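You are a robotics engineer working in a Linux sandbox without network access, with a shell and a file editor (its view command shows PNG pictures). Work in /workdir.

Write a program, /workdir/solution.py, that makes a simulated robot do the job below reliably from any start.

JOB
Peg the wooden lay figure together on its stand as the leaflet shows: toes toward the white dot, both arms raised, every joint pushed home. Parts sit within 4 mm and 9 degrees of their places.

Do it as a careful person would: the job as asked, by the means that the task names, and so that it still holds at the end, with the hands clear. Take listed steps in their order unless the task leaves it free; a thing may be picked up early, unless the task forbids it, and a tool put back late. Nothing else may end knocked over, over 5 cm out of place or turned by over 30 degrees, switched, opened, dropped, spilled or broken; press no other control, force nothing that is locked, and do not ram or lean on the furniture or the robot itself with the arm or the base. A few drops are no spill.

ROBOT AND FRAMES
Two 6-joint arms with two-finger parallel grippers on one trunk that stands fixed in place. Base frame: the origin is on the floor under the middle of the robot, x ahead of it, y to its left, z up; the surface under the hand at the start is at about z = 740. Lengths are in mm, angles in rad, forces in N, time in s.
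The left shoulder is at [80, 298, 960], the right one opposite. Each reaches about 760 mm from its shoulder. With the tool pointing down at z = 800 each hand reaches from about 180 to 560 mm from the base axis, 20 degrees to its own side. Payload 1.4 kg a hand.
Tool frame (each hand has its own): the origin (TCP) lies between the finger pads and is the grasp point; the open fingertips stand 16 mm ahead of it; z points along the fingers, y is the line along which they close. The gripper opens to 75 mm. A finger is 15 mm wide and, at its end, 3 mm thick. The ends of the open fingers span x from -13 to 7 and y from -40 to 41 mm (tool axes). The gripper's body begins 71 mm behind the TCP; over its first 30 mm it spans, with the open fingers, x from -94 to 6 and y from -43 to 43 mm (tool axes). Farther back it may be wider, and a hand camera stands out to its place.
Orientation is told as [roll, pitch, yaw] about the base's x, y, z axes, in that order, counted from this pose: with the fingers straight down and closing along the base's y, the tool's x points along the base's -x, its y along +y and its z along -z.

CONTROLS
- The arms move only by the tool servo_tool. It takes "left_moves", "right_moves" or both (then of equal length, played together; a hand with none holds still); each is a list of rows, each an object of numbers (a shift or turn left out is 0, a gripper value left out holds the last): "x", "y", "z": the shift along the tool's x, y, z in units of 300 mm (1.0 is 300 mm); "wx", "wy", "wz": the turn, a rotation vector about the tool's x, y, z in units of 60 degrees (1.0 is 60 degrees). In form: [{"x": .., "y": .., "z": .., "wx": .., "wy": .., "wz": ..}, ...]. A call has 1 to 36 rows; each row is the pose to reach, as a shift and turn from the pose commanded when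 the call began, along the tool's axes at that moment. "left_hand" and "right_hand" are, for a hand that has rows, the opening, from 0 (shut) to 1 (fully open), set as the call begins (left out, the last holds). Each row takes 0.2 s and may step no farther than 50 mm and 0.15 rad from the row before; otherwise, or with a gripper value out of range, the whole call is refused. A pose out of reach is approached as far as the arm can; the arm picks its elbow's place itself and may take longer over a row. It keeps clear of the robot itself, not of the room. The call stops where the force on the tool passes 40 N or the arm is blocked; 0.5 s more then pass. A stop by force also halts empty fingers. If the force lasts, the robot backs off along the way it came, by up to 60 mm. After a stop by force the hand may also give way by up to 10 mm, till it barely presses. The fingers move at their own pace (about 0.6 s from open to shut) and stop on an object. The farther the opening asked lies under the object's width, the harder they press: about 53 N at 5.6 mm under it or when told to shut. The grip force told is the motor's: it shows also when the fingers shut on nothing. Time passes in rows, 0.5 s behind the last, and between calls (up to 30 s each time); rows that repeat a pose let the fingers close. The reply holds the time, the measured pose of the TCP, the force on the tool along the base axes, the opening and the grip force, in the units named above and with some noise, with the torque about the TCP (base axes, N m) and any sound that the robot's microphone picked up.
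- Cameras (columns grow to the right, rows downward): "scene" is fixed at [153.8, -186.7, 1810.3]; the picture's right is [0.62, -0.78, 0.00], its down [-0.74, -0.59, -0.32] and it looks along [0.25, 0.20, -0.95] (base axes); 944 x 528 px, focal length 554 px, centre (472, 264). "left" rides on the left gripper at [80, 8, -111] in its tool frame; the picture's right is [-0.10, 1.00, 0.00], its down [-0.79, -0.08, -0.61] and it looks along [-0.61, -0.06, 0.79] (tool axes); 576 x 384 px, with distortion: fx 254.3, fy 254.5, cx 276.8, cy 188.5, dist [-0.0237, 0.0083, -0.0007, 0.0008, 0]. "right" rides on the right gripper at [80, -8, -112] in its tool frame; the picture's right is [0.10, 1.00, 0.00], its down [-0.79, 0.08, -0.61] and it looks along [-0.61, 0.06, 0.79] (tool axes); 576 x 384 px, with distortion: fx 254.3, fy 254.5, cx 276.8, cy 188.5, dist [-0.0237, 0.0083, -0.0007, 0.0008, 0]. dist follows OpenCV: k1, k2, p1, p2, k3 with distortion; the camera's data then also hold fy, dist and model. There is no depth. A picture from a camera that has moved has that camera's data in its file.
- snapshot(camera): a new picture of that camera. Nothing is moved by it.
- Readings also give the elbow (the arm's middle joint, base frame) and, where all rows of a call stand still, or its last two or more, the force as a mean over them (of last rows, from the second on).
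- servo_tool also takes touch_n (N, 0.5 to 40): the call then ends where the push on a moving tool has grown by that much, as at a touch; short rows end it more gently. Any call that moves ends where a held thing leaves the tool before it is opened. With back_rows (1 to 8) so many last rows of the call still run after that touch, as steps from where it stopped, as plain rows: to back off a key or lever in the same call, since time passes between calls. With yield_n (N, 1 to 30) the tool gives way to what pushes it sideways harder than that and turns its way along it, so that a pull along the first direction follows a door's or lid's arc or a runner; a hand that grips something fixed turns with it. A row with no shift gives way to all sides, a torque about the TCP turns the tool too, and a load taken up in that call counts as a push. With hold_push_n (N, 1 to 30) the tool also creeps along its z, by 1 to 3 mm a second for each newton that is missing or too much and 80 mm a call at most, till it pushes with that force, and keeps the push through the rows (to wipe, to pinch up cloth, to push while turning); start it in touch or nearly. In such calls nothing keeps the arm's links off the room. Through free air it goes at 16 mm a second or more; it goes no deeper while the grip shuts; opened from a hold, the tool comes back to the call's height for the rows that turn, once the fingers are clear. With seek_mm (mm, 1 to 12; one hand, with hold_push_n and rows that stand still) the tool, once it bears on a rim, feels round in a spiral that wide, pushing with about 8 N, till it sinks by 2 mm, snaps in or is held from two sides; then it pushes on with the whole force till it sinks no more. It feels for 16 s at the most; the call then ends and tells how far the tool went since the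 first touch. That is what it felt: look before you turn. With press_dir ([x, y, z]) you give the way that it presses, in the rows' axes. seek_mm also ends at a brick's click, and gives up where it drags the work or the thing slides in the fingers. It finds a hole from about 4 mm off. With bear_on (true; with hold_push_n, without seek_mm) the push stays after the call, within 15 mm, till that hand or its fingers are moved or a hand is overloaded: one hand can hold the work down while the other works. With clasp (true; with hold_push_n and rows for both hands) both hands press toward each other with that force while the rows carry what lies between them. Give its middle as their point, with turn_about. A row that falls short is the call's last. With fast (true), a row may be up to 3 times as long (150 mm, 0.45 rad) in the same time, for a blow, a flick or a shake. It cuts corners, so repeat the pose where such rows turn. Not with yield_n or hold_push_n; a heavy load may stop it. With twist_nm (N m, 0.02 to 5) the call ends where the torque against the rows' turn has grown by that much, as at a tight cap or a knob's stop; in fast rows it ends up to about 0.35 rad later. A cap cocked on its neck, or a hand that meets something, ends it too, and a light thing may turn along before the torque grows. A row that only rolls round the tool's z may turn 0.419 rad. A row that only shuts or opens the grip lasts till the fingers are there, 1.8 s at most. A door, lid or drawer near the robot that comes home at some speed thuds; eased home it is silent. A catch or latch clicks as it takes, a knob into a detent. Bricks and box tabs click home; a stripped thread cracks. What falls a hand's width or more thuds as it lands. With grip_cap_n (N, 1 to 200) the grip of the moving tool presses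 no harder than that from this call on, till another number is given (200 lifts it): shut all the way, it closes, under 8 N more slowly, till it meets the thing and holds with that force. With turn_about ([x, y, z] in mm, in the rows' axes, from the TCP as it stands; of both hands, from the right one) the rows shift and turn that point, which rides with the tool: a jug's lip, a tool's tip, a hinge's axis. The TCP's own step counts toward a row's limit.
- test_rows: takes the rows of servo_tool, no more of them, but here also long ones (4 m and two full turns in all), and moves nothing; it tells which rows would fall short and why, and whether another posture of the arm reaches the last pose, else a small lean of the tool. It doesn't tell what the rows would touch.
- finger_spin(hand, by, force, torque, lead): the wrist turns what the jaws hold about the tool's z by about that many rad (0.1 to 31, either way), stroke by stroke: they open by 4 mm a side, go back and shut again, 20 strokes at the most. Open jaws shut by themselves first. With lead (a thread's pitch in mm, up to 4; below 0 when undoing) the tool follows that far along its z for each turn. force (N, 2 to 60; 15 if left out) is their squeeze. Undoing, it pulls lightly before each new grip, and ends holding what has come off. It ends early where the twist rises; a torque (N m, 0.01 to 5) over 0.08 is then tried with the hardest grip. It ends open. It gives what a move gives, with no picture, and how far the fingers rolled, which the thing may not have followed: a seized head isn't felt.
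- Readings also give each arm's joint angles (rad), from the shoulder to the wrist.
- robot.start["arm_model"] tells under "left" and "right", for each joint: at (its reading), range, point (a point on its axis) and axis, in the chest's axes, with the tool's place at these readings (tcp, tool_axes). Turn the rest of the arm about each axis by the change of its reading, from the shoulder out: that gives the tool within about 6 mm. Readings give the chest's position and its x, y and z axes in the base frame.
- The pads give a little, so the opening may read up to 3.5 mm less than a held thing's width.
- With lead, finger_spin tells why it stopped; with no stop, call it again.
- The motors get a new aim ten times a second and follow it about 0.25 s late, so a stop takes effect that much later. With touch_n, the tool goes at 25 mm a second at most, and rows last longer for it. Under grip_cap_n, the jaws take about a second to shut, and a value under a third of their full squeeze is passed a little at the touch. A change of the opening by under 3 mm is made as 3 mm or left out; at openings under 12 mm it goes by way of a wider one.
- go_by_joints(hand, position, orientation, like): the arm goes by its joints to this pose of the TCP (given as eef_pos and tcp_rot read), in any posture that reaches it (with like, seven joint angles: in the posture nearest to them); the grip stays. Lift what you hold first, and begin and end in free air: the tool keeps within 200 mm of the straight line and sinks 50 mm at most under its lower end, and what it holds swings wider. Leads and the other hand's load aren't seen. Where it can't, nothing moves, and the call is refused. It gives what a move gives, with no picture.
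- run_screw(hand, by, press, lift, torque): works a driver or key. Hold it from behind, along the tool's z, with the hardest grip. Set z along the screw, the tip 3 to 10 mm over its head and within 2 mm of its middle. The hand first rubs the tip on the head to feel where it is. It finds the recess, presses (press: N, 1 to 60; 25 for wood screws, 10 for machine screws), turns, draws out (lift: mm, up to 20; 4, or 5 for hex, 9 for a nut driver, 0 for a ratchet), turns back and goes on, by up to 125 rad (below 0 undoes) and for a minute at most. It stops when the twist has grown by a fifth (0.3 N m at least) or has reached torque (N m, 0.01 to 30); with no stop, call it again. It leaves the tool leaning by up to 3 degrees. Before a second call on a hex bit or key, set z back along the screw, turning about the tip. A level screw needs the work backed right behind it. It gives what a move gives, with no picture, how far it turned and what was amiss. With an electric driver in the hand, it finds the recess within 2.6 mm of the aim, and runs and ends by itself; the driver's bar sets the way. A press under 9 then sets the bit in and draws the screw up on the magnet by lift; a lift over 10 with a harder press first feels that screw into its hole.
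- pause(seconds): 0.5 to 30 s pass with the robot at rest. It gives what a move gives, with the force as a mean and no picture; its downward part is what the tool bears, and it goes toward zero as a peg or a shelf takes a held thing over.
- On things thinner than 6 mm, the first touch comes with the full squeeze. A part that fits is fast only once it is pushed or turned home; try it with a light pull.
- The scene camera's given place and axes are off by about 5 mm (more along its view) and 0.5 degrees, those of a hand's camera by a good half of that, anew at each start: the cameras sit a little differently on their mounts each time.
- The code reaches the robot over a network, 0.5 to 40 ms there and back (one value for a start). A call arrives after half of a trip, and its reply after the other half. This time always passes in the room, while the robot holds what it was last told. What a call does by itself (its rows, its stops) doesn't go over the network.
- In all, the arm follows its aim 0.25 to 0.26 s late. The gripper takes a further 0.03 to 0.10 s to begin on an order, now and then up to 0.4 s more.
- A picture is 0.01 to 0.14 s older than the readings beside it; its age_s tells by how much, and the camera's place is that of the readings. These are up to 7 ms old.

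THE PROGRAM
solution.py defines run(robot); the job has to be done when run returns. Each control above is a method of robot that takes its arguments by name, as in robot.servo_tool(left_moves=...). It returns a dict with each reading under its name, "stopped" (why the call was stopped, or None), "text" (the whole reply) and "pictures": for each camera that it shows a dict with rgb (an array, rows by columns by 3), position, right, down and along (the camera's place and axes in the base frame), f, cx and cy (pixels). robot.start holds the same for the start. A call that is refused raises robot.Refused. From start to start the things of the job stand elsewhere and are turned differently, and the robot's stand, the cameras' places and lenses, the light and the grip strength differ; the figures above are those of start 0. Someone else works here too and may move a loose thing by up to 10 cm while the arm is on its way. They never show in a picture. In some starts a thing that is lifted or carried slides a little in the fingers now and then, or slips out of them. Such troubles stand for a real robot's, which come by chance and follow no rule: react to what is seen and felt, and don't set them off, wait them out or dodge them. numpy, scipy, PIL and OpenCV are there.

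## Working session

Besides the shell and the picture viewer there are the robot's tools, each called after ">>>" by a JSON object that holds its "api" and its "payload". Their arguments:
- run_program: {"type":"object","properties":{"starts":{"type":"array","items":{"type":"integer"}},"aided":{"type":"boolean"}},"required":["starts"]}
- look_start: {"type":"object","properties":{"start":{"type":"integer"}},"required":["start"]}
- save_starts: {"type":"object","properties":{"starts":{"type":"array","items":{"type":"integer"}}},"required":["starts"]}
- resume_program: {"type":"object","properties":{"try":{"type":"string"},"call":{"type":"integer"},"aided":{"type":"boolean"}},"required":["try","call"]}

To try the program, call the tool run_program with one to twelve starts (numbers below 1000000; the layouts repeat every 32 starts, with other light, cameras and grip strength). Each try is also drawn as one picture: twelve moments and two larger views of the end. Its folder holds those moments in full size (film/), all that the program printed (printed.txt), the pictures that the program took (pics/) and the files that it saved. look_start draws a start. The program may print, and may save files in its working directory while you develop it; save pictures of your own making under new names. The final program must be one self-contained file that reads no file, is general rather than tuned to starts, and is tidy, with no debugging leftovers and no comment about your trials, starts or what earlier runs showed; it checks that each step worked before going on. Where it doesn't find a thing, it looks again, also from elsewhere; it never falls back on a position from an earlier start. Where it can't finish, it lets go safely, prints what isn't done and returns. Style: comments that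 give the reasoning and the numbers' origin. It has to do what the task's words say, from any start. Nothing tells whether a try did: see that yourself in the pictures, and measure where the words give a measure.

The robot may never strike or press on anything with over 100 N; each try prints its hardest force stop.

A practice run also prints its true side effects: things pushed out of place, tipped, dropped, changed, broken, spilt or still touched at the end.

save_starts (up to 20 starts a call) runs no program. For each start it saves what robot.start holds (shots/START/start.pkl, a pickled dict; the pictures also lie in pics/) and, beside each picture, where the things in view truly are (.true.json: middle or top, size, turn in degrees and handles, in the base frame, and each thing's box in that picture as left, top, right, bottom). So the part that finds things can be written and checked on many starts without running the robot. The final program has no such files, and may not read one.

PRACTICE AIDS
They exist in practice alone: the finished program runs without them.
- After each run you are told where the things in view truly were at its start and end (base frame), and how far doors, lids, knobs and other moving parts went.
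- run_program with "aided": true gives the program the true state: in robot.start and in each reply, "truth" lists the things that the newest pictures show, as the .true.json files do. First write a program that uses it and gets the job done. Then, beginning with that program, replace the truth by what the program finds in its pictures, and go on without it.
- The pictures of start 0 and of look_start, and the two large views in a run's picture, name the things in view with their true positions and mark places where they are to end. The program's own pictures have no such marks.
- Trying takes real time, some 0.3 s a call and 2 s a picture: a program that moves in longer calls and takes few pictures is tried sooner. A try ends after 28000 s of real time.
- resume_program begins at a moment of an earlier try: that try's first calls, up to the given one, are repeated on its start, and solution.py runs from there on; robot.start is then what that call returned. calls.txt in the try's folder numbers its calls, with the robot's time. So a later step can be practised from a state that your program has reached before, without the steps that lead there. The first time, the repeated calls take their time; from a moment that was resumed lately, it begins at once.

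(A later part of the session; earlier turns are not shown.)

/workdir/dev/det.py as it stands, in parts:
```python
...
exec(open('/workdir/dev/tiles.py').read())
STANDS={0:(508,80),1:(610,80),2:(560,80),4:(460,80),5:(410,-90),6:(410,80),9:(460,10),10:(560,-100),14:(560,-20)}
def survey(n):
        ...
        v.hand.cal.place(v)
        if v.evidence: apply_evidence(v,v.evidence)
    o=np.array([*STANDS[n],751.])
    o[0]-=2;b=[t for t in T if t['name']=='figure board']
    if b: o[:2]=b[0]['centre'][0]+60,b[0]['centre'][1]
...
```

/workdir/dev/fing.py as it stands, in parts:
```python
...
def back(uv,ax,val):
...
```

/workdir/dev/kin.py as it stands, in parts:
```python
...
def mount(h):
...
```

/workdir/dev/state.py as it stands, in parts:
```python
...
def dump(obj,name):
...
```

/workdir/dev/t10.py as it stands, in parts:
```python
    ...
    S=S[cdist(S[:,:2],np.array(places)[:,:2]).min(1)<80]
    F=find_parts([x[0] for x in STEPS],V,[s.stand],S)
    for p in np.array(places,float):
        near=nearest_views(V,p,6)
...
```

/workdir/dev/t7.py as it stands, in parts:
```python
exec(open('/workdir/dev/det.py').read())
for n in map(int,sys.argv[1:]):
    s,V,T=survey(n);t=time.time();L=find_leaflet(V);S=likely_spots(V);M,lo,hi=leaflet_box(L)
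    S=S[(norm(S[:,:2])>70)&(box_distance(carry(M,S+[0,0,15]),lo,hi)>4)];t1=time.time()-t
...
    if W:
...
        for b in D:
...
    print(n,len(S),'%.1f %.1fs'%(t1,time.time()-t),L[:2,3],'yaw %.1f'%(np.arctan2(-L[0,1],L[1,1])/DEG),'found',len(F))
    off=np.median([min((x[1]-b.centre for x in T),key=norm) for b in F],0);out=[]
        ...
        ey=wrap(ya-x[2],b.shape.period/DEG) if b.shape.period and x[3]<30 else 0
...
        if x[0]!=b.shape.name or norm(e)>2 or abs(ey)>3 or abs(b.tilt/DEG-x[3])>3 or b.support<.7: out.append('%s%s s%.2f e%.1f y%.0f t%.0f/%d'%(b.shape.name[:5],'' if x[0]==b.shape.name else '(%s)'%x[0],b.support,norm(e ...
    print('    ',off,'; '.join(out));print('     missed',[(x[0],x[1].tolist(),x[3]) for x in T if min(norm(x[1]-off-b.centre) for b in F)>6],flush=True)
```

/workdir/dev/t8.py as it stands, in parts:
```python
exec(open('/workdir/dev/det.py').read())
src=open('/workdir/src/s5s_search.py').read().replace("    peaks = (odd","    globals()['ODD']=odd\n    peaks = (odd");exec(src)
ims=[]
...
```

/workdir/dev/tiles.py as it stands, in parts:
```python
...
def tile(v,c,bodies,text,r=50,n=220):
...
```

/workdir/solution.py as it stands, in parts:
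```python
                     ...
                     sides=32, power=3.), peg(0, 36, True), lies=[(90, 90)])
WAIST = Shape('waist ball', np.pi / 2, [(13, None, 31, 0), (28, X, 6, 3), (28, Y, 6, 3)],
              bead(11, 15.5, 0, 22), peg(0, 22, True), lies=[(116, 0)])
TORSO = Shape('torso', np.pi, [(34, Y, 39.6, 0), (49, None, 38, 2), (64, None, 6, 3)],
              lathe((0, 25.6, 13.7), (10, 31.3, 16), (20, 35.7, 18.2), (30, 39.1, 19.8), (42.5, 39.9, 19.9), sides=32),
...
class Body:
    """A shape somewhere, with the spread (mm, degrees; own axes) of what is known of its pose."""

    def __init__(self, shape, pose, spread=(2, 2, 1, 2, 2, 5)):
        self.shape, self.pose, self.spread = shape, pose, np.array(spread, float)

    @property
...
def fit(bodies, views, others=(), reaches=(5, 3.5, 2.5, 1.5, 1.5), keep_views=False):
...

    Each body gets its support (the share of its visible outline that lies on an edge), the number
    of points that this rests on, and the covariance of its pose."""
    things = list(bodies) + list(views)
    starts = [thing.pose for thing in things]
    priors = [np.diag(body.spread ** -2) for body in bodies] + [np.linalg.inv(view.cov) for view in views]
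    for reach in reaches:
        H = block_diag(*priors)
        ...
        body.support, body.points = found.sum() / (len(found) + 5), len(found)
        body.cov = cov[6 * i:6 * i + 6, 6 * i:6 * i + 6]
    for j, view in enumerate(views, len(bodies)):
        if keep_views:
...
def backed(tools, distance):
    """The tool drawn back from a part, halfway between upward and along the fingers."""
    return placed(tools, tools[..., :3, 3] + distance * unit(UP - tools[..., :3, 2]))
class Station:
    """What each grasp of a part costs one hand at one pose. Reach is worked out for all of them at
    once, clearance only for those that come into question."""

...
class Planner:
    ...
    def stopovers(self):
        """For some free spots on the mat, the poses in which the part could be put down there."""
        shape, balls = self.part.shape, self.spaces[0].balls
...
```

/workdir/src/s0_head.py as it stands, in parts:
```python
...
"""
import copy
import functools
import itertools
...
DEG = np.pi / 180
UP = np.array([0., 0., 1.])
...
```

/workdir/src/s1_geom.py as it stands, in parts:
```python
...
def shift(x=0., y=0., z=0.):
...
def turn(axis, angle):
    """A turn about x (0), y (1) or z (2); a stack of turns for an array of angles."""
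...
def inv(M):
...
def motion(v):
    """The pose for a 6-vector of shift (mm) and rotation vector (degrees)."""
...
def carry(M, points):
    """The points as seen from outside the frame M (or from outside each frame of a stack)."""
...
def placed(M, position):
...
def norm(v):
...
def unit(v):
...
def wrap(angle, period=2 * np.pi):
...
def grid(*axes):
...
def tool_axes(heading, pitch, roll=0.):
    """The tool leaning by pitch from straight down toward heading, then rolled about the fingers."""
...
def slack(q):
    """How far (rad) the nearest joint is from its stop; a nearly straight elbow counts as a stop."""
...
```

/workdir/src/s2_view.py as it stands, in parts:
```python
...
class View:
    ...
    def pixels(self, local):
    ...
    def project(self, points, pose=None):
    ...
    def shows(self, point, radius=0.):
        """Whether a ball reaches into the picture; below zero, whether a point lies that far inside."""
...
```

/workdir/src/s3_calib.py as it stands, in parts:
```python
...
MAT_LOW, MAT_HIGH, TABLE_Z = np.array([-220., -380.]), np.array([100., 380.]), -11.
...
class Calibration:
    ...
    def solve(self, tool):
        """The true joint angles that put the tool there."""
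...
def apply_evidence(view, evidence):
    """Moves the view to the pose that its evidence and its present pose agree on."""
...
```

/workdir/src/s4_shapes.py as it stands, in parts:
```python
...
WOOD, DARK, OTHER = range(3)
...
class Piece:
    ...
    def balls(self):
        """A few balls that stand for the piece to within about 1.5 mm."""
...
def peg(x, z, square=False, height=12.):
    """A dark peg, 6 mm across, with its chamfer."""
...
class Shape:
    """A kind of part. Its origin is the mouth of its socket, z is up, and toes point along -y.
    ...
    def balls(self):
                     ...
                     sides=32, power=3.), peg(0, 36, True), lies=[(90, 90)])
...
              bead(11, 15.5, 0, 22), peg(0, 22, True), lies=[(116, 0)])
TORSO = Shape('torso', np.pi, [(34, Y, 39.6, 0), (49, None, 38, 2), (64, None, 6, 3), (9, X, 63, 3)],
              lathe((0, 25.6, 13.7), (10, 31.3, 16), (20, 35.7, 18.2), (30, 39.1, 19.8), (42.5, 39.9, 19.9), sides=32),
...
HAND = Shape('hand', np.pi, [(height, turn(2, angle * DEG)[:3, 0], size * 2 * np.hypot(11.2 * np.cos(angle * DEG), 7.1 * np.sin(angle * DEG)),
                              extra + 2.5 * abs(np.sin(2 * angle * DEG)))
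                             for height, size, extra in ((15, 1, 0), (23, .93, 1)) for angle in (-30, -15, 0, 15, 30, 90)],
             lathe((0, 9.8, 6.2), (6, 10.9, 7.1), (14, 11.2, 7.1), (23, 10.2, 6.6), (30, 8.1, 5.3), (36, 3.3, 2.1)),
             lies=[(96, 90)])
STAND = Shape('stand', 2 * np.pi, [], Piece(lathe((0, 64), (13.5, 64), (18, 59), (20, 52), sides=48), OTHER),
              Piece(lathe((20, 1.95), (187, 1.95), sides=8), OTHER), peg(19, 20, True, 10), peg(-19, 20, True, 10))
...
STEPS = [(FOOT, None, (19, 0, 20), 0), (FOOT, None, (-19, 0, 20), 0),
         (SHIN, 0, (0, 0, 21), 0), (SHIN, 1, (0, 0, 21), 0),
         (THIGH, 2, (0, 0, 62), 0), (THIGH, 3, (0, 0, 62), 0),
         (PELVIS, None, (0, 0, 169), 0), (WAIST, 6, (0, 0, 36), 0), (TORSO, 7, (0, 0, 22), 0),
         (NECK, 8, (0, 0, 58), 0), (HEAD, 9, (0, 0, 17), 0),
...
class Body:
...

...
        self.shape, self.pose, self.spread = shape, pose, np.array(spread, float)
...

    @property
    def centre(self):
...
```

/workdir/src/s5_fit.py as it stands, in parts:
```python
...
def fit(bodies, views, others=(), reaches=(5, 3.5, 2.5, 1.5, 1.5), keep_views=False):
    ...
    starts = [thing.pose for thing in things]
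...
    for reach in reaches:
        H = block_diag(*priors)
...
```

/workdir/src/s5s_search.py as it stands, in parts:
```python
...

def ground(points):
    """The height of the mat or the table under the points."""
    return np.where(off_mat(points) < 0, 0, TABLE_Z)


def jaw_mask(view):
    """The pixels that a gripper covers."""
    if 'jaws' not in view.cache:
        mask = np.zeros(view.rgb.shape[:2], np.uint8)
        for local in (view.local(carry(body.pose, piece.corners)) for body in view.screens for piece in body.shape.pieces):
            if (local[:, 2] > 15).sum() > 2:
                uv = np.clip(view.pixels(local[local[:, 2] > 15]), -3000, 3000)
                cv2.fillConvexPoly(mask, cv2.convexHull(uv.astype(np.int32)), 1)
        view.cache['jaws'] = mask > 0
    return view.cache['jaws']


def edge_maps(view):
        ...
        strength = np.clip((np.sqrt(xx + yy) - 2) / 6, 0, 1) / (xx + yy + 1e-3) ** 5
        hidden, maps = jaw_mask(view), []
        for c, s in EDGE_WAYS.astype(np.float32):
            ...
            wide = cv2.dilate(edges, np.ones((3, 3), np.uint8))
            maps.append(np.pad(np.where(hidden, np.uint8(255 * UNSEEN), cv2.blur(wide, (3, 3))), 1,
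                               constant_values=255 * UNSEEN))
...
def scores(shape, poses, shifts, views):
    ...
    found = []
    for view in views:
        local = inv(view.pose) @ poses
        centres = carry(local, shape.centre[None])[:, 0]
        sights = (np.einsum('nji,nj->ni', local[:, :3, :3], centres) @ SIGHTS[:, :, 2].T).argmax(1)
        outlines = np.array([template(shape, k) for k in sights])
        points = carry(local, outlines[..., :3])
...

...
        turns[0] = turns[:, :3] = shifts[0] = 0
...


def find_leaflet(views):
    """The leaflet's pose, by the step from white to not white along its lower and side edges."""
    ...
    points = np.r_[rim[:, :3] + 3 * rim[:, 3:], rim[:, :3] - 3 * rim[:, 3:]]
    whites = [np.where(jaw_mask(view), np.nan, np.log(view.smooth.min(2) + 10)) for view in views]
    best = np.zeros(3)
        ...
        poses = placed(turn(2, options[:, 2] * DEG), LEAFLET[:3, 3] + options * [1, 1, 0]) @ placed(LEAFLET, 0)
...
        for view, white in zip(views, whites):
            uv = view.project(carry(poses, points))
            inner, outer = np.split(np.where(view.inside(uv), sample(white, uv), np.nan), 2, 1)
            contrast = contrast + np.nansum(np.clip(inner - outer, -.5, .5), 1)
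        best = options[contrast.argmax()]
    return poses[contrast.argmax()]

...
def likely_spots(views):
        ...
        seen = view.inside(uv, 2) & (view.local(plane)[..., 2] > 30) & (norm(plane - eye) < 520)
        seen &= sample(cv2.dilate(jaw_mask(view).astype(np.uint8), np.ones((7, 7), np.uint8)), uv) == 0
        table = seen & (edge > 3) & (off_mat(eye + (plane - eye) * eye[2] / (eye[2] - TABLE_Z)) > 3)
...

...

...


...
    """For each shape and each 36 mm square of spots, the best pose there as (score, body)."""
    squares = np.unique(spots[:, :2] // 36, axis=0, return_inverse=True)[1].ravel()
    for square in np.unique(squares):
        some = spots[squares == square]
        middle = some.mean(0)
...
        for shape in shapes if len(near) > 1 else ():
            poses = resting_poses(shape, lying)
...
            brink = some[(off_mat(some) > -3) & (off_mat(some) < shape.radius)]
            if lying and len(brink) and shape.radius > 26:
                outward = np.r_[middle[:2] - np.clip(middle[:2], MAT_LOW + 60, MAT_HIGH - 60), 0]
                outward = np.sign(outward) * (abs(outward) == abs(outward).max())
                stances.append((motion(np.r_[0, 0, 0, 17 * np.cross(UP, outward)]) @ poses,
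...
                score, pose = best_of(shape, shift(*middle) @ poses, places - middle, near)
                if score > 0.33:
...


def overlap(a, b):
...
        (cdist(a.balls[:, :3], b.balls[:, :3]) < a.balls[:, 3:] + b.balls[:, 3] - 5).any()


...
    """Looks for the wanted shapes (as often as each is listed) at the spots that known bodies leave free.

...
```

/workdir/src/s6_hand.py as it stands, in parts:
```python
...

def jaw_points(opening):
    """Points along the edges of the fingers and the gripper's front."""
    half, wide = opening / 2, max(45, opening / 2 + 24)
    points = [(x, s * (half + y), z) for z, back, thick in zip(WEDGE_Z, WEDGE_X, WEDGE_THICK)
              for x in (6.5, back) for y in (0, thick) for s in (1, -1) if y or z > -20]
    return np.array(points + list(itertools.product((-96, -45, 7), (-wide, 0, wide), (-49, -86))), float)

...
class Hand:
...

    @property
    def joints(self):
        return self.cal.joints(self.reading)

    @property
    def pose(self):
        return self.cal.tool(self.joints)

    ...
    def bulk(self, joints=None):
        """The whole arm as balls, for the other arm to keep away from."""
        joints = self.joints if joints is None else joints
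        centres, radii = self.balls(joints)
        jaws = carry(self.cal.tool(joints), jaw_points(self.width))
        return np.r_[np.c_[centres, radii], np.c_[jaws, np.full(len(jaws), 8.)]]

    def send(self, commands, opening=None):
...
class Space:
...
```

```bash
cd /workdir; python3 - <<'E'
s=open('src/s4_shapes.py').read()
s=s.replace('''"""A shape somewhere, with the spread (mm, degrees; own axes) of what is known of its pose."""

    def __init__(self, shape, pose, spread=(2, 2, 1, 2, 2, 5)):
        self.shape, self.pose, self.spread = shape, pose, np.array(spread, float)
''','''"""A shape somewhere, with the spread (mm and degrees, in the board's axes) of what is known of its pose."""

    def __init__(self, shape, pose, spread=(2, 2, .6, 1, 1, 6)):
        self.shape, self.pose, self.spread = shape, pose, np.array(spread, float)
        self.support = self.points = 0
''')
s=s.replace("""WAIST = Shape('waist ball', np.pi / 2, [(13, None, 31, 0), (28, X, 6, 3), (28, Y, 6, 3)],""","""# The ball itself tells nothing of its square socket's turn; the pads find that on the square peg.
WAIST = Shape('waist ball', np.pi / 2, [(29, X, 6, 0), (29, Y, 6, 0), (13, None, 31, 5)],""")
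s=s.replace("[(34, Y, 39.6, 0), (49, None, 38, 2), (64, None, 6, 3)]","[(34, Y, 39.6, 0), (49, None, 38, 2), (64, None, 6, 3), (9, X, 63, 3)]")
open('src/s4_shapes.py','w').write(s)

s=open('src/s5_fit.py').read()
s=s.replace("""    priors = [np.diag(body.spread ** -2) for body in bodies] + [np.linalg.inv(view.cov) for view in views]
""","""    axes = [np.kron(np.eye(2), body.pose[:3, :3]) / body.spread[:, None] for body in bodies]
    priors = [A.T @ A for A in axes] + [np.linalg.inv(view.cov) for view in views]
""")
s=s.replace("""    Each body gets its support (the share of its visible outline that lies on an edge), the number
    of points that this rests on, and the covariance of its pose.\"\"\"""","""    Each body gets its support (the share of its visible outline that lies on an edge) and the number
    of points that this rests on.\"\"\"""")
s=s.replace("""        body.cov = cov[6 * i:6 * i + 6, 6 * i:6 * i + 6]
""","")
open('src/s5_fit.py','w').write(s)

s=open('src/s5s_search.py').read()
a=s.index("def scatter_search");b=s.index("def find_leaflet")
s=s[:a]+'''def scatter_search(body, views):
    """Tries random poses within the body's spread, ever closer to the best: a wider catch than fit() has."""
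    random = np.random.default_rng(0)
    for scale in (1, 0.5, 0.25):
        turns, shifts = (random.normal(size=(count, 6)) * body.spread * scale for count in (120, 100))
        turns[0] = turns[:, :3] = shifts[0] = 0
        poses = shift(*body.centre) @ motion(turns) @ shift(*-body.centre) @ body.pose
        body.pose = best_of(body.shape, poses, shifts[:, :3], views)[1]


'''+s[b:]
a=s.index("def nearest_views")
s=s[:a]+'''def nearest_views(views, point, count, bodies):
    """The closest pictures in which neither a gripper nor one of the bodies hides a point."""
    def hidden(view):
        return jaw_mask(view)[tuple(view.project(point)[::-1].astype(int))] or \\
            not in_sight(view, point[None], OTHER, [body for body in bodies if norm(body.centre - point) < 150])[0][0]

    near = sorted((view for view in views if view.shows(point, -12)), key=lambda view: norm(view.pose[:3, 3] - point))
    return list(itertools.islice(itertools.filterfalse(hidden, near), count))


def guesses(shapes, spots, views, known, lying):
    """For each shape and each 36 mm square of spots, the best pose there as (score, body)."""
    squares = np.unique(spots[:, :2] // 36, axis=0, return_inverse=True)[1].ravel()
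    for square in np.unique(squares):
        some = spots[squares == square]
        middle = some.mean(0)
        near = nearest_views(views, middle + 15 * UP, 5, known)
        for shape in shapes if len(near) > 1 else ():
            poses = resting_poses(shape, lying)
            stances = [(poses, some, (2, 2, .6, 1, 1, 6))]
            # A wide part on the mat's edge leans by about 17 degrees, with its outer end on the table.
            brink = some[(off_mat(some) > -3) & (off_mat(some) < shape.radius)]
            if lying and len(brink) and shape.radius > 26:
                outward = np.r_[middle[:2] - np.clip(middle[:2], MAT_LOW + 60, MAT_HIGH - 60), 0]
                outward = np.sign(outward) * (abs(outward) == abs(outward).max())
                stances.append((motion(np.r_[0, 0, 0, 17 * np.cross(UP, outward)]) @ poses,
                                np.c_[brink[:, :2], -np.tan(17 * DEG) * off_mat(brink)], (3, 3, 2, 6, 6, 8)))
            for poses, places, spread in stances:
                score, pose = best_of(shape, shift(*middle) @ poses, places - middle, near)
                if score > 0.33:
                    yield score, Body(shape, pose, spread)


def overlap(a, b):
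    return norm(a.centre - b.centre) < a.shape.radius + b.shape.radius and \\
        (cdist(a.balls[:, :3], b.balls[:, :3]) < a.balls[:, 3:] + b.balls[:, 3] - 5).any()


def find_parts(wanted, views, known, spots, lying, enough):
    """Looks for the wanted shapes (as often as each is listed) at the spots that known bodies leave free.

    The best guesses are fitted in turn. One with enough support is taken at once unless a rival at
    its place explains more; the others are returned as well, the best first."""
    wanted, found, doubtful = list(wanted), [], []
    for body in known:
        spots = spots[(cdist(spots[:, :2], body.balls[:, :2]) > body.balls[:, 3] + 2).all(1)]
    queue = sorted(guesses(list(dict.fromkeys(wanted)), spots, views, known, lying), key=lambda guess: -guess[0])

    def possible(body):
        return body.shape in wanted and not any(overlap(body, other) for other in known + found)

    for _ in range(12 + 2 * len(wanted)):
        queue = [guess for guess in queue if possible(guess[1])]
        if not queue:
            break
        rivals = [guess for guess in queue if guess[0] > 0.75 * queue[0][0] and
                  norm(guess[1].centre - queue[0][1].centre) < 25][:3]
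        queue = [guess for guess in queue if guess not in rivals]
        for _, body in rivals:
            near = nearest_views(views, body.centre, 6, known + found)
            if near:
                scatter_search(body, near)
                fit([body], near, known + found, (3.5, 2.5, 1.5, 1.5))
        best = max((body for _, body in rivals), key=merit)
        if best.support > enough and possible(best):
            found.append(best)
            wanted.remove(best.shape)
        else:
            doubtful.append(best)
    return found, sorted(filter(possible, doubtful), key=merit, reverse=True)


def merit(body):
    return (body.support - 0.4) * np.sqrt(body.points)


'''
s=s.replace("        merit = 0\n","        contrast = 0\n").replace("merit = merit + np.nansum","contrast = contrast + np.nansum").replace("options[merit.argmax()]","options[contrast.argmax()]").replace("poses[merit.argmax()]","poses[contrast.argmax()]")
open('src/s5s_search.py','w').write(s)
s=open('dev/t7.py').read()
s=s.replace("    F=find_parts([x[0] for x in STEPS],V,[s.stand],S)\n","""    W=[x[0] for x in STEPS];F,D=find_parts(W,V,[s.stand],S,False,.72)
    for b in F: W.remove(b.shape)
    if W:
        G,D=find_parts(W,V,[s.stand]+F,S,True,.99);print('   second',[w.name for w in W],[(b.shape.name,b.centre.round().tolist(),round(b.tilt/DEG),round(float(b.support),2),b.points) for b in D[:6]])
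        for b in D:
            if b.shape in W and not any(overlap(b,o) for o in F): F.append(b);W.remove(b.shape)
    pickle.dump(([(b.shape.name,b.pose,b.spread) for b in F],L),open('/workdir/dev/found%d.pkl'%n,'wb'))
""").replace("        if x[0]!=b.shape.name or","        if x[0]!=b.shape.name and b.shape is HAND and b.support>.85: continue\n        if x[0]!=b.shape.name or")
open('dev/t7.py','w').write(s)
E
(python3 dev/t7.py 1 2 4 5 > /tmp/a.txt 2>&1 & python3 dev/t7.py 6 9 10 14 > /tmp/b.txt 2>&1; wait); cat /tmp/a.txt /tmp/b.txt | grep -v 'missed \[\]'
```

```text
   second ['pelvis'] [('pelvis', [-234.0, 235.0, 20.0], 16, 0.88, 204), ('pelvis', [-230.0, 224.0, 15.0], 85, 0.51, 207), ('pelvis', [120.0, -333.0, 20.0], 6, 0.51, 182), ('pelvis', [-230.0, 247.0, 13.0], 85, 0.46, 263), ('pelvis', [-252.0, 250.0, 7.0], 95, 0.43, 151), ('pelvis', [-252.0, 279.0, 3.0], 100, 0.35, 221)]
1 18552 1.0 13.8s [ 126. -218.] yaw -1.0 found 17
     [-0.04 -0.08  0.5 ] waist s0.87 e0.6 y-11 t1/0
   second ['waist ball', 'torso', 'arm', 'hand'] [('hand', [-106.0, 402.0, -4.0], 100, 0.84, 146), ('torso', [152.0, 331.0, 7.0], 87, 0.74, 229), ('arm', [137.0, 120.0, 3.0], 1, 0.66, 300), ('waist ball', [120.0, 8.0, 6.0], 2, 0.69, 204), ('arm', [135.0, 116.0, -3.0], 114, 0.57, 284), ('arm', [-72.0, -2.0, 7.0], 116, 0.53, 242)]
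2 16136 0.9 23.9s [ 129. -253.] yaw 1.5 found 17
     [ 0.05 -0.06  0.62] foot s0.98 e0.3 y2 t3/0; hand s0.84 e1.9 y0 t100/97; arm s0.66 e0.6 y-0 t1/0; waist s0.69 e0.3 y37 t2/0
   second ['hand'] [('hand', [134.0, 306.0, -4.0], 96, 0.65, 183), ('hand', [7.0, -68.0, 5.0], 93, 0.58, 123), ('hand', [-38.0, 393.0, -5.0], 96, 0.53, 123), ('hand', [-7.0, 70.0, 9.0], 98, 0.47, 151), ('hand', [113.0, -193.0, -3.0], 94, 0.45, 217), ('hand', [66.0, 393.0, -5.0], 97, 0.44, 144)]
4 13988 1.0 11.9s [ 132. -228.] yaw -1.5 found 17
     [-0.03 -0.01  0.3 ] waist s0.95 e0.7 y-11 t1/0; hand s0.65 e1.7 y0 t96/97
   second ['torso'] [('torso', [157.0, 310.0, 8.0], 81, 0.66, 397), ('torso', [151.0, 319.0, 9.0], 85, 0.4, 439), ('torso', [143.0, 313.0, 13.0], 81, 0.4, 430), ('torso', [120.0, -360.0, 30.0], 13, 0.35, 454), ('torso', [-236.0, 156.0, 25.0], 2, 0.25, 402)]
5 14941 1.0 12.2s [ 121.5 -224. ] yaw -0.0 found 17
     [-0.08 19.86  0.72] torso s0.66 e2.2 y0 t81/85
   second ['thigh'] [('thigh', [143.0, 114.0, 1.0], 89, 0.88, 327), ('thigh', [143.0, 114.0, 1.0], 88, 0.86, 329), ('thigh', [-231.0, -73.0, 3.0], 83, 0.44, 360), ('thigh', [-232.0, -260.0, 3.0], 83, 0.45, 218), ('thigh', [-230.0, -73.0, 6.0], 95, 0.44, 356), ('thigh', [-232.0, 197.0, 2.0], 86, 0.44, 202)]
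6 14788 1.1 13.4s [ 126. -221.] yaw -2.0 found 17
     [ 0.01 -0.01  0.34] 
   second ['pelvis'] [('pelvis', [-234.0, -211.0, 20.0], 16, 0.89, 215), ('pelvis', [-233.0, -211.0, 20.0], 16, 0.88, 215), ('pelvis', [-247.0, -229.0, 6.0], 89, 0.51, 106), ('pelvis', [24.0, 403.0, 17.0], 18, 0.41, 238), ('pelvis', [41.0, 404.0, 13.0], 40, 0.38, 232), ('pelvis', [126.0, 45.0, 11.0], 96, 0.37, 265)]
9 15645 0.9 11.2s [ 111. -251.] yaw -0.0 found 17
     [-0.04 19.9   0.91] 
   second ['pelvis'] [('pelvis', [-240.0, 106.0, 17.0], 20, 0.77, 467), ('pelvis', [-238.0, 105.0, 17.0], 1, 0.49, 467), ('pelvis', [117.0, 316.0, 17.0], 38, 0.46, 232), ('pelvis', [104.0, 383.0, 8.0], 88, 0.5, 57), ('pelvis', [-248.0, -175.0, 6.0], 113, 0.35, 176), ('pelvis', [-246.0, 103.0, 7.0], 94, 0.37, 465)]
10 16862 0.8 12.4s [ 135. -300.] yaw 3.0 found 17
     [ -0.03 -20.14   0.58] 
   second ['thigh', 'hand'] [('thigh', [141.0, 223.0, 1.0], 89, 0.7, 286), ('hand', [-6.0, -69.0, 7.0], 96, 0.66, 127), ('hand', [-66.0, 11.0, 6.0], 95, 0.65, 103), ('hand', [137.0, 221.0, -1.0], 99, 0.55, 176), ('hand', [113.0, -98.0, -4.0], 96, 0.53, 180), ('hand', [113.0, -142.0, -4.0], 95, 0.5, 204)]
14 16423 1.0 14.2s [ 129. -188.] yaw -1.0 found 17
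     [-0.07 -0.08  0.62] waist s0.91 e0.4 y-4 t3/0; thigh s0.70 e2.1 y0 t89/86; hand(waist ball) s0.66 e112.8 y-84 t96/0
     missed [('hand', [124.0, 311.0, 7.0], 0)]
```

```bash
cd /workdir; cp -r src /workdir/dev/src_old1; cat > src/s7_plan.py <<'E'
# ---------------------------------------------------------------------------------------------
# Choosing a grasp that serves where a part is and where it has to go
# ---------------------------------------------------------------------------------------------

HEADINGS = np.arange(24) * 15 * DEG
PITCHES = np.arange(-60, 151, 7.5) * DEG
# Where a part's grip lies on the pads (x and z in the tool frame), and what that costs: low parts
# need the very tip, which holds less well.
PADS = ((-4, 4, 0.), (0, 9, 0.5), (2, 12, 1.2))
# The open fingers are this much wider than the part; the narrow one is for the figure and tight places.
WIDE, NARROW = 20., 11.
# How far the tool stands back before and after a grasp, and how far a part is first lifted.
BACK, LIFT = 55., 34.
# What it costs to put a part down and take it again, and to pass it to the other hand.
STOPOVER, HANDOVER = 4., 7.

# Grasps by variant and heading: tool poses in the part's frame, each variant's width, and costs.
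Grasps = collections.namedtuple('Grasps', 'tools widths costs')
# One stretch of a part's way: the hand takes it by the grasp and brings it to the pose. In a handover
# that pose is in the air, and the relay is the other hand's stretch from there.
Leg = collections.namedtuple('Leg', 'cost hand grasp width opening pose relay', defaults=[None] * 6)
NO_WAY = Leg(np.inf)


@functools.cache
def grasps(shape):
    found = []
    for (point, closing, width, rank), (x, z, cost), pitch in itertools.product(shape.grips, PADS, PITCHES):
        G = shift(*point if np.ndim(point) else point * UP) @ tool_axes(HEADINGS, pitch) @ shift(-x, 0, -z)
        fits = jaw_distance(carry(inv(G), shape.corners), width).min(1) > -1.2
        if closing is not None:
            fits &= abs(G[:, :3, 1] @ closing) > 0.99
        if fits.any():
            found.append((G, width, np.where(fits, cost + rank, np.inf)))
    return Grasps(*map(np.array, zip(*found)))


def with_extra(shape, tools, widths, costs):
    """The shape's grasps and some more. The headings of these are the turns that leave the part alike."""
    alike = np.where(abs(wrap(HEADINGS, shape.period or HEADINGS[1])) < 1e-6, 0, np.inf)
    extra = turn(2, HEADINGS) @ np.reshape(tools, (-1, 1, 4, 4)), widths, np.add.outer(costs, alike)
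    return Grasps(*map(np.concatenate, zip(grasps(shape), extra)))


def backed(tools, distance):
    """The tool drawn back from a part, halfway between upward and along the fingers."""
    return placed(tools, tools[..., :3, 3] + distance * unit(UP - tools[..., :3, 2]))


class Station:
    """What each grasp of a part costs one hand at one pose. Reach is worked out for all of them at
    once, clearance only for those that come into question."""

    def __init__(self, space, body, choice, on_figure=False):
        self.space, self.hand, self.body, self.on_figure = space, space.hand, body, on_figure
        self.tools, self.widths = body.pose @ choice.tools, choice.widths
        self.cost, self.checked = np.full(choice.costs.shape, np.inf), np.zeros(choice.costs.shape, bool)
        self.openings = np.zeros(choice.costs.shape)
        usable = np.isfinite(choice.costs) & (self.tools[..., 2, 2] < 0.4)
        lowest = carry(self.tools[usable], [CAMERA_BALL[:3], (6.5, 0, 16), (-8, 0, 16), (-96, 0, -49)])
        usable[usable] = (lowest[..., 2] - ground(lowest) > [CAMERA_BALL[3] + 4, 1.5, 1.5, 2]).all(-1)
        tools, cost = self.tools[usable], choice.costs[usable] / 2
        room = slack(self.hand.cal.solve(tools))
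        # The fingers should close level, and on the figure the camera should look in under the part.
        cost = cost + 8 * np.maximum(abs(tools[:, 2, 1]) - 0.1, 0)
        if on_figure:
            cost = cost + 6 * np.maximum(-(tools[:, 2, :3] @ self.hand.cal.mount[:3, 2]) - 0.3, 0)
        self.cost[usable] = np.where(room > 0.04, cost + 6 * np.maximum(0.3 - room, 0), np.inf)

    def tightness(self, tools, opening):
        """The cost of tight places on the way to these grasps and up from them."""
        way = np.stack([backed(tools, d) for d in (0, 12, 28, BACK)] +
                       [shift(z=z) @ tools for z in (14, 26 if self.on_figure else LIFT)], 1)
        joints, own = self.hand.cal.solve(way), self.body.balls
        room = self.space.clearance(joints.reshape(-1, 6), opening, solid=False).reshape(len(tools), -1).min(1)
        room = np.minimum(room, self.space.clearance(joints[:, 3], opening))
        local = carry(inv(way[:, :4]), own[:, :3])
        by_itself = np.minimum((jaw_distance(local, opening) - own[:, 3]).min((1, 2)),
                               (jaw_distance(local[:, 3], opening, True) - own[:, 3]).min(1) - 3)
        fine = (room > 1.5) & (by_itself > 1) & (slack(joints).min(1) > 0.01)
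        return np.where(fine, 0.04 * np.maximum(10 - room, 0) ** 2, np.inf)

    def check(self, variants, headings):
        fresh = np.zeros_like(self.checked)
        fresh[variants, headings] = True
        fresh &= ~self.checked & np.isfinite(self.cost)
        self.checked |= fresh
        for width in np.unique(self.widths[fresh.any(1)]):
            some = fresh & (self.widths == width)[:, None]
            openings = np.minimum(width + np.array([NARROW] if self.on_figure else [WIDE, NARROW]), 75)
            costs = np.array([self.tightness(self.tools[some], opening) + 1.5 * k for k, opening in enumerate(openings)])
            self.cost[some] += costs.min(0)
            self.openings[some] = openings[costs.argmin(0)]

    def best(self, count, noise=0.):
        """The variants and headings of the cheapest grasps; with noise they are more varied."""
        noise = noise * np.random.default_rng(0).random(self.cost.shape)
        while True:
            order = np.argsort(self.cost + noise, axis=None)[:count + 50]
            variants, headings = np.unravel_index(order[np.isfinite(self.cost.flat[order])], self.cost.shape)
            if self.checked[variants[:count], headings[:count]].all():
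                return variants[:count], headings[:count]
            self.check(variants, headings)


def match(source, goal, thorough):
    """The cheapest grasp for both stations: its cost, its variant and its heading at each. Unless it
    is thorough, the cost is a lower bound."""
    alike = max(round(source.body.shape.period / HEADINGS[1]), 1)
    while True:
        at_goal = goal.cost.reshape(len(goal.cost), -1, alike)
        total = source.cost + np.tile(at_goal.min(1), 24 // alike)
        best = np.argsort(total, axis=None)[:50] if thorough else total.argmin()[None]
        k, a = np.unravel_index(best[np.isfinite(total.flat[best])], total.shape)
        if not len(k):
            return None
        b = at_goal[k, :, a % alike].argmin(1) * alike + a % alike
        if not thorough or source.checked[k[0], a[0]] and goal.checked[k[0], b[0]]:
            return total[k[0], a[0]], k[0], a[0], b[0]
        source.check(k, a)
        goal.check(k, b)


def meeting(spaces, tools, openings):
    """A pose in the air at which both arms reach their grasps of one part, or None."""
    places = carry(spaces[0].hand.from_base, grid((320, 400), (-110, 0, 110), (910, 1000)))
    poses = np.tile(np.eye(4), (len(places), 250, 1, 1))
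    poses[..., :3, :3], poses[..., :3, 3] = Rotation.random(250, 0).as_matrix(), places[:, None]
    poses = poses.reshape(-1, 4, 4)
    joints = [space.hand.cal.solve(poses[:, None] @ tool @ np.array([shift(), shift(z=-BACK)]))
              for space, tool in zip(spaces, tools)]
    room = np.minimum(*[slack(q).min(1) for q in joints])
    for k in np.argsort(-room)[:15]:
        if room[k] > 0.15 and all(space.clearance(q[k], opening).min() > 25
                                  for space, q, opening in zip(spaces, joints, openings)):
            (a, a_radii), (b, b_radii) = (space.hand.balls(q[k, 0]) for space, q in zip(spaces, joints))
            if (cdist(a, b) - a_radii[:, None] - b_radii).min() > 25:
                return poses[k]
    return None


class Planner:
    """Finds how one part gets to its seat: straight, from hand to hand, or by way of places where it
    is put down and gripped anew."""

    def __init__(self, spaces, part, seats):
        self.spaces, self.part, self.seats = spaces, part, seats
        self.holder = next((space.hand for space in spaces if space.hand.held is part), None)
        self.choice, self.stations = grasps(part.shape), {}
        self.leg = functools.cache(self.leg)
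        if self.holder:
            self.choice = with_extra(part.shape, [inv(self.holder.hold)], [self.holder.width + 1.5], [0.])
        elif self.ease() > 3:
            self.choice, self.stations = self.slanted_grasps(), {}

    def station(self, space, body):
        if (space, body) not in self.stations:
            station = self.stations[space, body] = Station(space, body, self.choice, body in self.seats)
            if self.holder and body is self.part:
                station.cost[:], station.checked[:] = np.inf, True
                station.cost[-1, 0] = 0 if space.hand is self.holder else np.inf
            elif self.holder and body not in self.seats and space.hand is not self.holder:
                station.cost[-1] = np.inf
        return self.stations[space, body]

    def ease(self):
        """What the cheapest way of taking the part costs."""
        stations = [self.station(space, self.part) for space in self.spaces]
        return min(station.cost[station.best(1)].min(initial=np.inf) for station in stations)

    def slanted_grasps(self):
        """In an awkward place a part may only be had with the pads a few degrees off its sides."""
        tools, widths, costs = self.choice
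        there, random = self.part.pose @ tools, np.random.default_rng(0)
        variants, headings = np.nonzero(np.isfinite(costs) & (there[..., 2, 2] < -0.3) & (abs(there[..., 2, 1]) < 0.6))
        drawn = random.integers(len(variants), size=6000)
        variants, headings = variants[drawn], headings[drawn]
        slant, tip = random.uniform(-1, 1, (len(drawn), 6)) * [1.5, 0, 1.5, 10, 5, 10], shift(z=10)
        tools = tools[variants, headings] @ tip @ motion(slant) @ inv(tip)
        costs = costs[variants, headings] + 2 + norm(slant[:, [3, 5]]) / 3
        choice = Grasps(tools[:, None], widths[variants], costs[:, None])
        good = np.concatenate([Station(space, self.part, choice).best(8)[0] for space in self.spaces])
        return with_extra(self.part.shape, tools[good], choice.widths[good], costs[good])

    def leg(self, source, goal, thorough):
        best = NO_WAY
        for space in self.spaces:
            here, there = self.station(space, source), self.station(space, goal)
            cost, variant, a, b = match(here, there, thorough) or (np.inf,) * 4
            if cost < best.cost:
                grasp = self.choice.tools[variant, a]
                best = Leg(cost, space.hand, grasp, self.choice.widths[variant], here.openings[variant, a],
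                           there.tools[variant, b] @ inv(grasp))
        for spaces in (self.spaces, self.spaces[::-1]) if goal in self.seats else ():
            here, there = self.station(spaces[0], source), self.station(spaces[1], goal)
            bound = here.cost.min() + there.cost.min() + HANDOVER
            if bound < best.cost:
                best = min(best, self.handover(spaces, here, there) if thorough else Leg(bound), key=lambda leg: leg.cost)
        return best

    def handover(self, spaces, here, there):
        """The cheapest pair of grasps that leave each other room, also while one hand draws back."""
        shape, (k, a), (m, b) = self.part.shape, here.best(50, 5), there.best(60, 4)
        if not len(k) or not len(m):
            return NO_WAY
        turns = [angle for angle in HEADINGS[::3] if abs(wrap(angle, shape.period or HEADINGS[1])) < 1e-6]
        m, b, turns = np.repeat(m, len(turns)), np.repeat(b, len(turns)), np.tile(turns, len(m))
        tools = self.choice.tools[k, a], turn(2, turns) @ self.choice.tools[m, b]
        widths = self.choice.widths[k], self.choice.widths[m]
        costs = here.cost[k, a][:, None] + there.cost[m, b] + HANDOVER
        tries = 0
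        for i, j in zip(*np.unravel_index(np.argsort(costs, axis=None)[:4000], costs.shape)):
            pair, openings = (tools[0][i], tools[1][j]), np.minimum([widths[0][i], widths[1][j]], 75 - NARROW) + NARROW
            if all(jaw_distance(carry(inv(pair[s]) @ pair[1 - s] @ shift(z=-back), jaw_points(openings[1 - s], 4)),
                                openings[s], True).min() > 4 for back in (0, 20, BACK) for s in (0, 1)):
                pose, tries = meeting(spaces, pair, openings), tries + 1
                if pose is not None:
                    return Leg(costs[i, j], here.hand, pair[0], widths[0][i], here.openings[k[i], a[i]], pose,
                               Leg(0, there.hand, pair[1], widths[1][j], openings[1]))
                if tries > 30:
                    break
        return NO_WAY

    def cheapest(self, chains, best=(np.inf, None)):
        """The cost of the cheapest chain of poses, and that chain."""
        def cost(chain, thorough):
            total = STOPOVER * (len(chain) - 2)
            for source, goal in zip(chain[:-1], chain[1:]):
                total += self.leg(source, goal, thorough).cost if total < best[0] else np.inf
            return total

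        for bound, chain in sorted(((cost(chain, False), chain) for chain in chains), key=lambda c: c[0])[:40]:
            if bound >= best[0] - 1:
                break
            best = min(best, (cost(chain, True), chain), key=lambda c: c[0])
        return best

    def stopovers(self):
        """For some free spots on the mat, the poses in which the part could be put down there."""
        shape, balls = self.part.shape, self.spaces[0].balls
        spots = grid(np.arange(-180, 61, 15.), np.arange(-300, 301, 15.))
        apart = cdist(spots, balls[:, :2]) - balls[:, 3]
        # The low pins only have to clear the part itself; the gripper passes over them.
        room = np.where(balls[:, 2] + balls[:, 3] < 9, np.where(apart > shape.radius + 4, np.inf, 0), apart).min(1)
        room = np.minimum(room, norm(spots) - STAND_TIERS[1][0])
        worth = np.where(room > shape.radius + 12, np.minimum(room, 90) - 0.06 * abs(spots[:, 1]), -np.inf)
        places = []
        while len(places) < 7 and worth.max() > -np.inf:
            spot = spots[worth.argmax()]
            worth[norm(spots - spot) < 75] = -np.inf
            places.append([Body(shape, shift(*spot) @ turn(2, yaw) @ rest)
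                           for rest in (shape.rests if self.part.tilt > 0.7 else shape.rests[:1])
                           for yaw in HEADINGS[::2] if yaw < max(shape.period, 0.2) - 0.1 or rest[2, 2] < 0.9])
        return places

    def direct(self, seats=None):
        return self.cheapest([(self.part, seat) for seat in seats or self.seats])

    def indirect(self, best=(np.inf, None)):
        places = self.stopovers()
        best = self.cheapest([(self.part, a, seat) for place in places for a in place for seat in self.seats], best)
        if best[0] == np.inf:
            best = self.cheapest([(self.part, a, b, seat) for place in places
                                  for a, b in itertools.permutations(place, 2) for seat in self.seats])
        return best

    def aside(self):
        """Any way of putting the part down on a free spot."""
        return self.cheapest([(self.part, a) for place in self.stopovers() for a in place])


E
python3 - <<'E'
s=open('/workdir/src/s0_head.py').read()
s=s.replace("import copy\n","import collections\nimport copy\n")
open('/workdir/src/s0_head.py','w').write(s)
s=open('/workdir/src/s6_hand.py').read()
s=s.replace('''def jaw_points(opening):
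    """Points along the edges of the fingers and the gripper's front."""
    half, wide = opening / 2, max(45, opening / 2 + 24)
    points = [(x, s * (half + y), z) for z, back, thick in zip(WEDGE_Z, WEDGE_X, WEDGE_THICK)
              for x in (6.5, back) for y in (0, thick) for s in (1, -1) if y or z > -20]
''','''@functools.lru_cache(64)
def jaw_points(opening, across=2):
    """Points along the edges of the fingers and the gripper's front; with more across, on the faces too."""
    half, wide = opening / 2, max(45, opening / 2 + 24)
    points = [(x, s * (half + y), z) for z, back, thick in zip(WEDGE_Z, WEDGE_X, WEDGE_THICK)
              for x in np.linspace(6.5, back, across) for y in (0, thick) for s in (1, -1) if y or z > -20]
''')
s=s.replace('''        jaws = carry(self.cal.tool(joints), jaw_points(self.width))
        return np.r_[np.c_[centres, radii], np.c_[jaws, np.full(len(jaws), 8.)]]
''','''        jaws = jaw_points(self.width)
        at_tool = np.r_[np.c_[jaws, np.full(len(jaws), 8.)], self.load]
        return np.r_[np.c_[centres, radii], moved_balls(self.cal.tool(joints), at_tool)]
''')
s=s.replace('''    @property
    def from_base(self):''','''    @property
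    def load(self):
        """The held part as balls in the tool frame."""
        return np.zeros((0, 4)) if self.held is None else moved_balls(self.hold, self.held.shape.balls)

    @property
    def from_base(self):''')
s=s.replace('''        """The whole arm as balls, for the other arm to keep away from."""''','''        """The whole arm and its load as balls, for the other arm to keep away from."""''')
open('/workdir/src/s6_hand.py','w').write(s)

s=open('/workdir/src/s5s_search.py').read()
s=s.replace('''def ground(points):
    """The height of the mat or the table under the points."""
    return np.where(off_mat(points) < 0, 0, TABLE_Z)
''','''def ground(points):
    """The height of the stand's top, the mat or the table under the points."""
    return np.where(norm(points[..., :2]) < 56, 20, np.where(off_mat(points) < 0, 0, TABLE_Z))
''')
s=s.replace('''def jaw_mask(view):
    """The pixels that a gripper covers."""
    if 'jaws' not in view.cache:
        mask = np.zeros(view.rgb.shape[:2], np.uint8)
        for local in (view.local(carry(body.pose, piece.corners)) for body in view.screens for piece in body.shape.pieces):
            if (local[:, 2] > 15).sum() > 2:
                uv = np.clip(view.pixels(local[local[:, 2] > 15]), -3000, 3000)
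                cv2.fillConvexPoly(mask, cv2.convexHull(uv.astype(np.int32)), 1)
        view.cache['jaws'] = mask > 0
    return view.cache['jaws']
''','''def cover(view, bodies):
    """Marks the pixels that the grippers and these bodies take; the search passes over them."""
    mask = np.zeros(view.rgb.shape[:2], np.uint8)
    for body in view.screens + [body for body in bodies if view.shows(body.centre, body.shape.radius)]:
        for local in (view.local(carry(body.pose, piece.corners)) for piece in body.shape.pieces):
            if (local[:, 2] > 15).sum() > 2:
                uv = np.clip(view.pixels(local[local[:, 2] > 15]), -3000, 3000)
                cv2.fillConvexPoly(mask, cv2.convexHull(uv.round().astype(np.int32)), 1)
    view.covered = cv2.dilate(mask, np.ones((3, 3), np.uint8)) > 0
    view.cache.pop('edges', None)
''')
s=s.replace("hidden, maps = jaw_mask(view), []","maps = []").replace("np.where(hidden, np.uint8","np.where(view.covered, np.uint8")
s=s.replace("np.where(jaw_mask(view), np.nan","np.where(view.covered, np.nan")
s=s.replace("cv2.dilate(jaw_mask(view).astype(np.uint8), np.ones((7, 7), np.uint8))","cv2.dilate(view.covered.astype(np.uint8), np.ones((5, 5), np.uint8))")
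a=s.index("def nearest_views");b=s.index("def guesses")
s=s[:a]+'''def nearest_views(views, point, count):
    """The closest pictures that show a point."""
    near = [view for view in views if view.shows(point, -12) and not view.covered[tuple(view.project(point)[::-1].astype(int))]]
    return sorted(near, key=lambda view: norm(view.pose[:3, 3] - point))[:count]


'''+s[b:]
s=s.replace("def guesses(shapes, spots, views, known, lying)","def guesses(shapes, spots, views, lying)").replace("15 * UP, 5, known)","15 * UP, 5)").replace("body.centre, 6, known + found)","body.centre, 6)").replace("spots, views, known, lying), key","spots, views, lying), key")
s=s.replace('''    for body in known:
        spots = spots[(cdist(spots[:, :2], body.balls[:, :2]) > body.balls[:, 3] + 2).all(1)]
''','''    for view in views:
        cover(view, [body for body in known if body.shape is not STAND])
    low = np.concatenate([body.balls[body.balls[:, 2] < 50] for body in known])
    spots = spots[(cdist(spots[:, :2], low[:, :2]) > low[:, 3]).all(1)]
''')
s=s.replace('''def find_leaflet(views):''','''def refit(body, views, others, keep_views=False):
    """Fits a body; where that fails, once more from the best pose within twice its spread."""
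    wide = Body(body.shape, body.pose, 2 * body.spread)
    fit([body], views, others)
    if body.support < 0.65:
        scatter_search(wide, views)
        wide.spread = body.spread
        fit([wide], views, [other for other in others if other is not body])
        if wide.support > body.support + 0.1:
            body.pose = wide.pose
    fit([body], views, others, (2.5, 1.5), keep_views)


def find_leaflet(views):''')
open('/workdir/src/s5s_search.py','w').write(s)
s=open('/workdir/dev/det.py').read()
s=s.replace("        if v.evidence: apply_evidence(v,v.evidence)\n","        if v.evidence: apply_evidence(v,v.evidence)\n        cover(v,[])\n").replace("5:(410,-90)","5:(410,-70)").replace("9:(460,10)","9:(460,30)").replace("10:(560,-100)","10:(560,-120)")
open('/workdir/dev/det.py','w').write(s)
s=open('/workdir/dev/t7.py').read()
s=s.replace("(norm(S[:,:2])>70)","(norm(S[:,:2])>86)").replace("for b in D[:6]","for b in D[:4]")
open('/workdir/dev/t7.py','w').write(s)
E
(python3 dev/t7.py 1 2 4 5 > /tmp/a.txt 2>&1 & python3 dev/t7.py 6 9 10 14 > /tmp/b.txt 2>&1; wait); cat /tmp/a.txt /tmp/b.txt | grep -v 'missed \[\]' | cut -c1-260
```

```text
   second ['pelvis'] [('pelvis', [-234.0, 235.0, 20.0], 16, 0.88, 204), ('pelvis', [-230.0, 224.0, 15.0], 85, 0.51, 207), ('pelvis', [-231.0, 247.0, 13.0], 86, 0.46, 263), ('pelvis', [-251.0, 255.0, 6.0], 105, 0.44, 148)]
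1 18012 1.0 15.0s [ 127.5 -219. ] yaw -0.5 found 17
     [-0.05 -0.08  0.42] waist s0.87 e0.5 y-9 t0/0
   second ['waist ball', 'torso', 'arm', 'hand'] [('hand', [-106.0, 402.0, -4.0], 100, 0.84, 146), ('arm', [138.0, 122.0, -4.0], 143, 0.66, 303), ('torso', [150.0, 330.0, 8.0], 89, 0.68, 194), ('waist ball', [120.0, 8.0, 6.0], 2, 0.64, 204)]
2 15519 0.9 24.5s [ 129. -253.] yaw 1.5 found 17
     [-0.04 -0.08  0.59] foot s0.98 e0.4 y2 t3/0; hand s0.84 e1.9 y0 t100/97; arm s0.66 e7.9 y1 t143/0; torso s0.68 e2.4 y0 t89/85; waist s0.64 e0.4 y35 t2/0
     missed [('arm', [137.0, 120.0, 4.0], 0)]
   second ['hand'] [('hand', [134.0, 306.0, -4.0], 96, 0.65, 183), ('hand', [-35.0, 392.0, -4.0], 96, 0.48, 127), ('hand', [113.0, -193.0, -3.0], 94, 0.45, 217), ('hand', [72.0, 392.0, -4.0], 98, 0.44, 153)]
4 13356 0.9 10.2s [ 132. -228.] yaw -1.5 found 17
     [-0.03 -0.01  0.34] waist s0.95 e0.6 y-11 t1/0; hand s0.65 e1.7 y0 t96/97
   second ['torso'] [('torso', [157.0, 310.0, 8.0], 81, 0.66, 397), ('torso', [143.0, 316.0, 8.0], 93, 0.4, 427), ('torso', [120.0, -360.0, 30.0], 13, 0.35, 454), ('torso', [-236.0, 155.0, 24.0], 1, 0.24, 405)]
5 14342 0.9 11.5s [ 121.5 -224. ] yaw -0.0 found 17
     [-0.08 -0.14  0.72] torso s0.66 e2.2 y0 t81/85
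   second ['thigh'] [('thigh', [143.0, 114.0, 1.0], 89, 0.88, 327), ('thigh', [143.0, 114.0, 1.0], 88, 0.86, 329), ('thigh', [-232.0, -260.0, 3.0], 83, 0.45, 218), ('thigh', [-231.0, -144.0, 2.0], 84, 0.43, 334)]
6 14190 1.1 14.6s [ 126. -221.] yaw -2.0 found 17
     [ 0.01 -0.01  0.34] 
   second ['pelvis'] [('pelvis', [-234.0, -211.0, 20.0], 16, 0.9, 215), ('pelvis', [-233.0, -207.0, 15.0], 1, 0.58, 215), ('pelvis', [-248.0, -226.0, 7.0], 90, 0.42, 191), ('pelvis', [27.0, 405.0, 15.0], 23, 0.42, 242)]
9 15052 0.9 11.6s [ 111. -250.] yaw -0.5 found 17
     [-0.03 -0.1   0.87] 
   second ['pelvis'] [('pelvis', [-240.0, 106.0, 17.0], 20, 0.77, 467), ('pelvis', [-238.0, 105.0, 17.0], 1, 0.49, 467), ('pelvis', [-248.0, -175.0, 6.0], 113, 0.35, 176), ('pelvis', [-246.0, 103.0, 7.0], 94, 0.37, 465)]
10 16284 0.8 12.8s [ 135. -300.] yaw 3.0 found 17
     [-0.02 -0.14  0.48] 
   second ['thigh'] [('thigh', [141.0, 223.0, 1.0], 89, 0.7, 286), ('thigh', [143.0, 223.0, 1.0], 94, 0.7, 266), ('thigh', [104.0, 273.0, 11.0], 86, 0.5, 100), ('thigh', [-119.0, 390.0, 5.0], 89, 0.4, 302)]
14 15851 0.9 12.2s [ 129. -188.] yaw -1.0 found 17
     [-0.06 -0.08  0.52] waist s0.91 e0.4 y-4 t3/0; hand s0.78 e2.2 y0 t1/0; thigh s0.70 e2.1 y0 t89/86
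```

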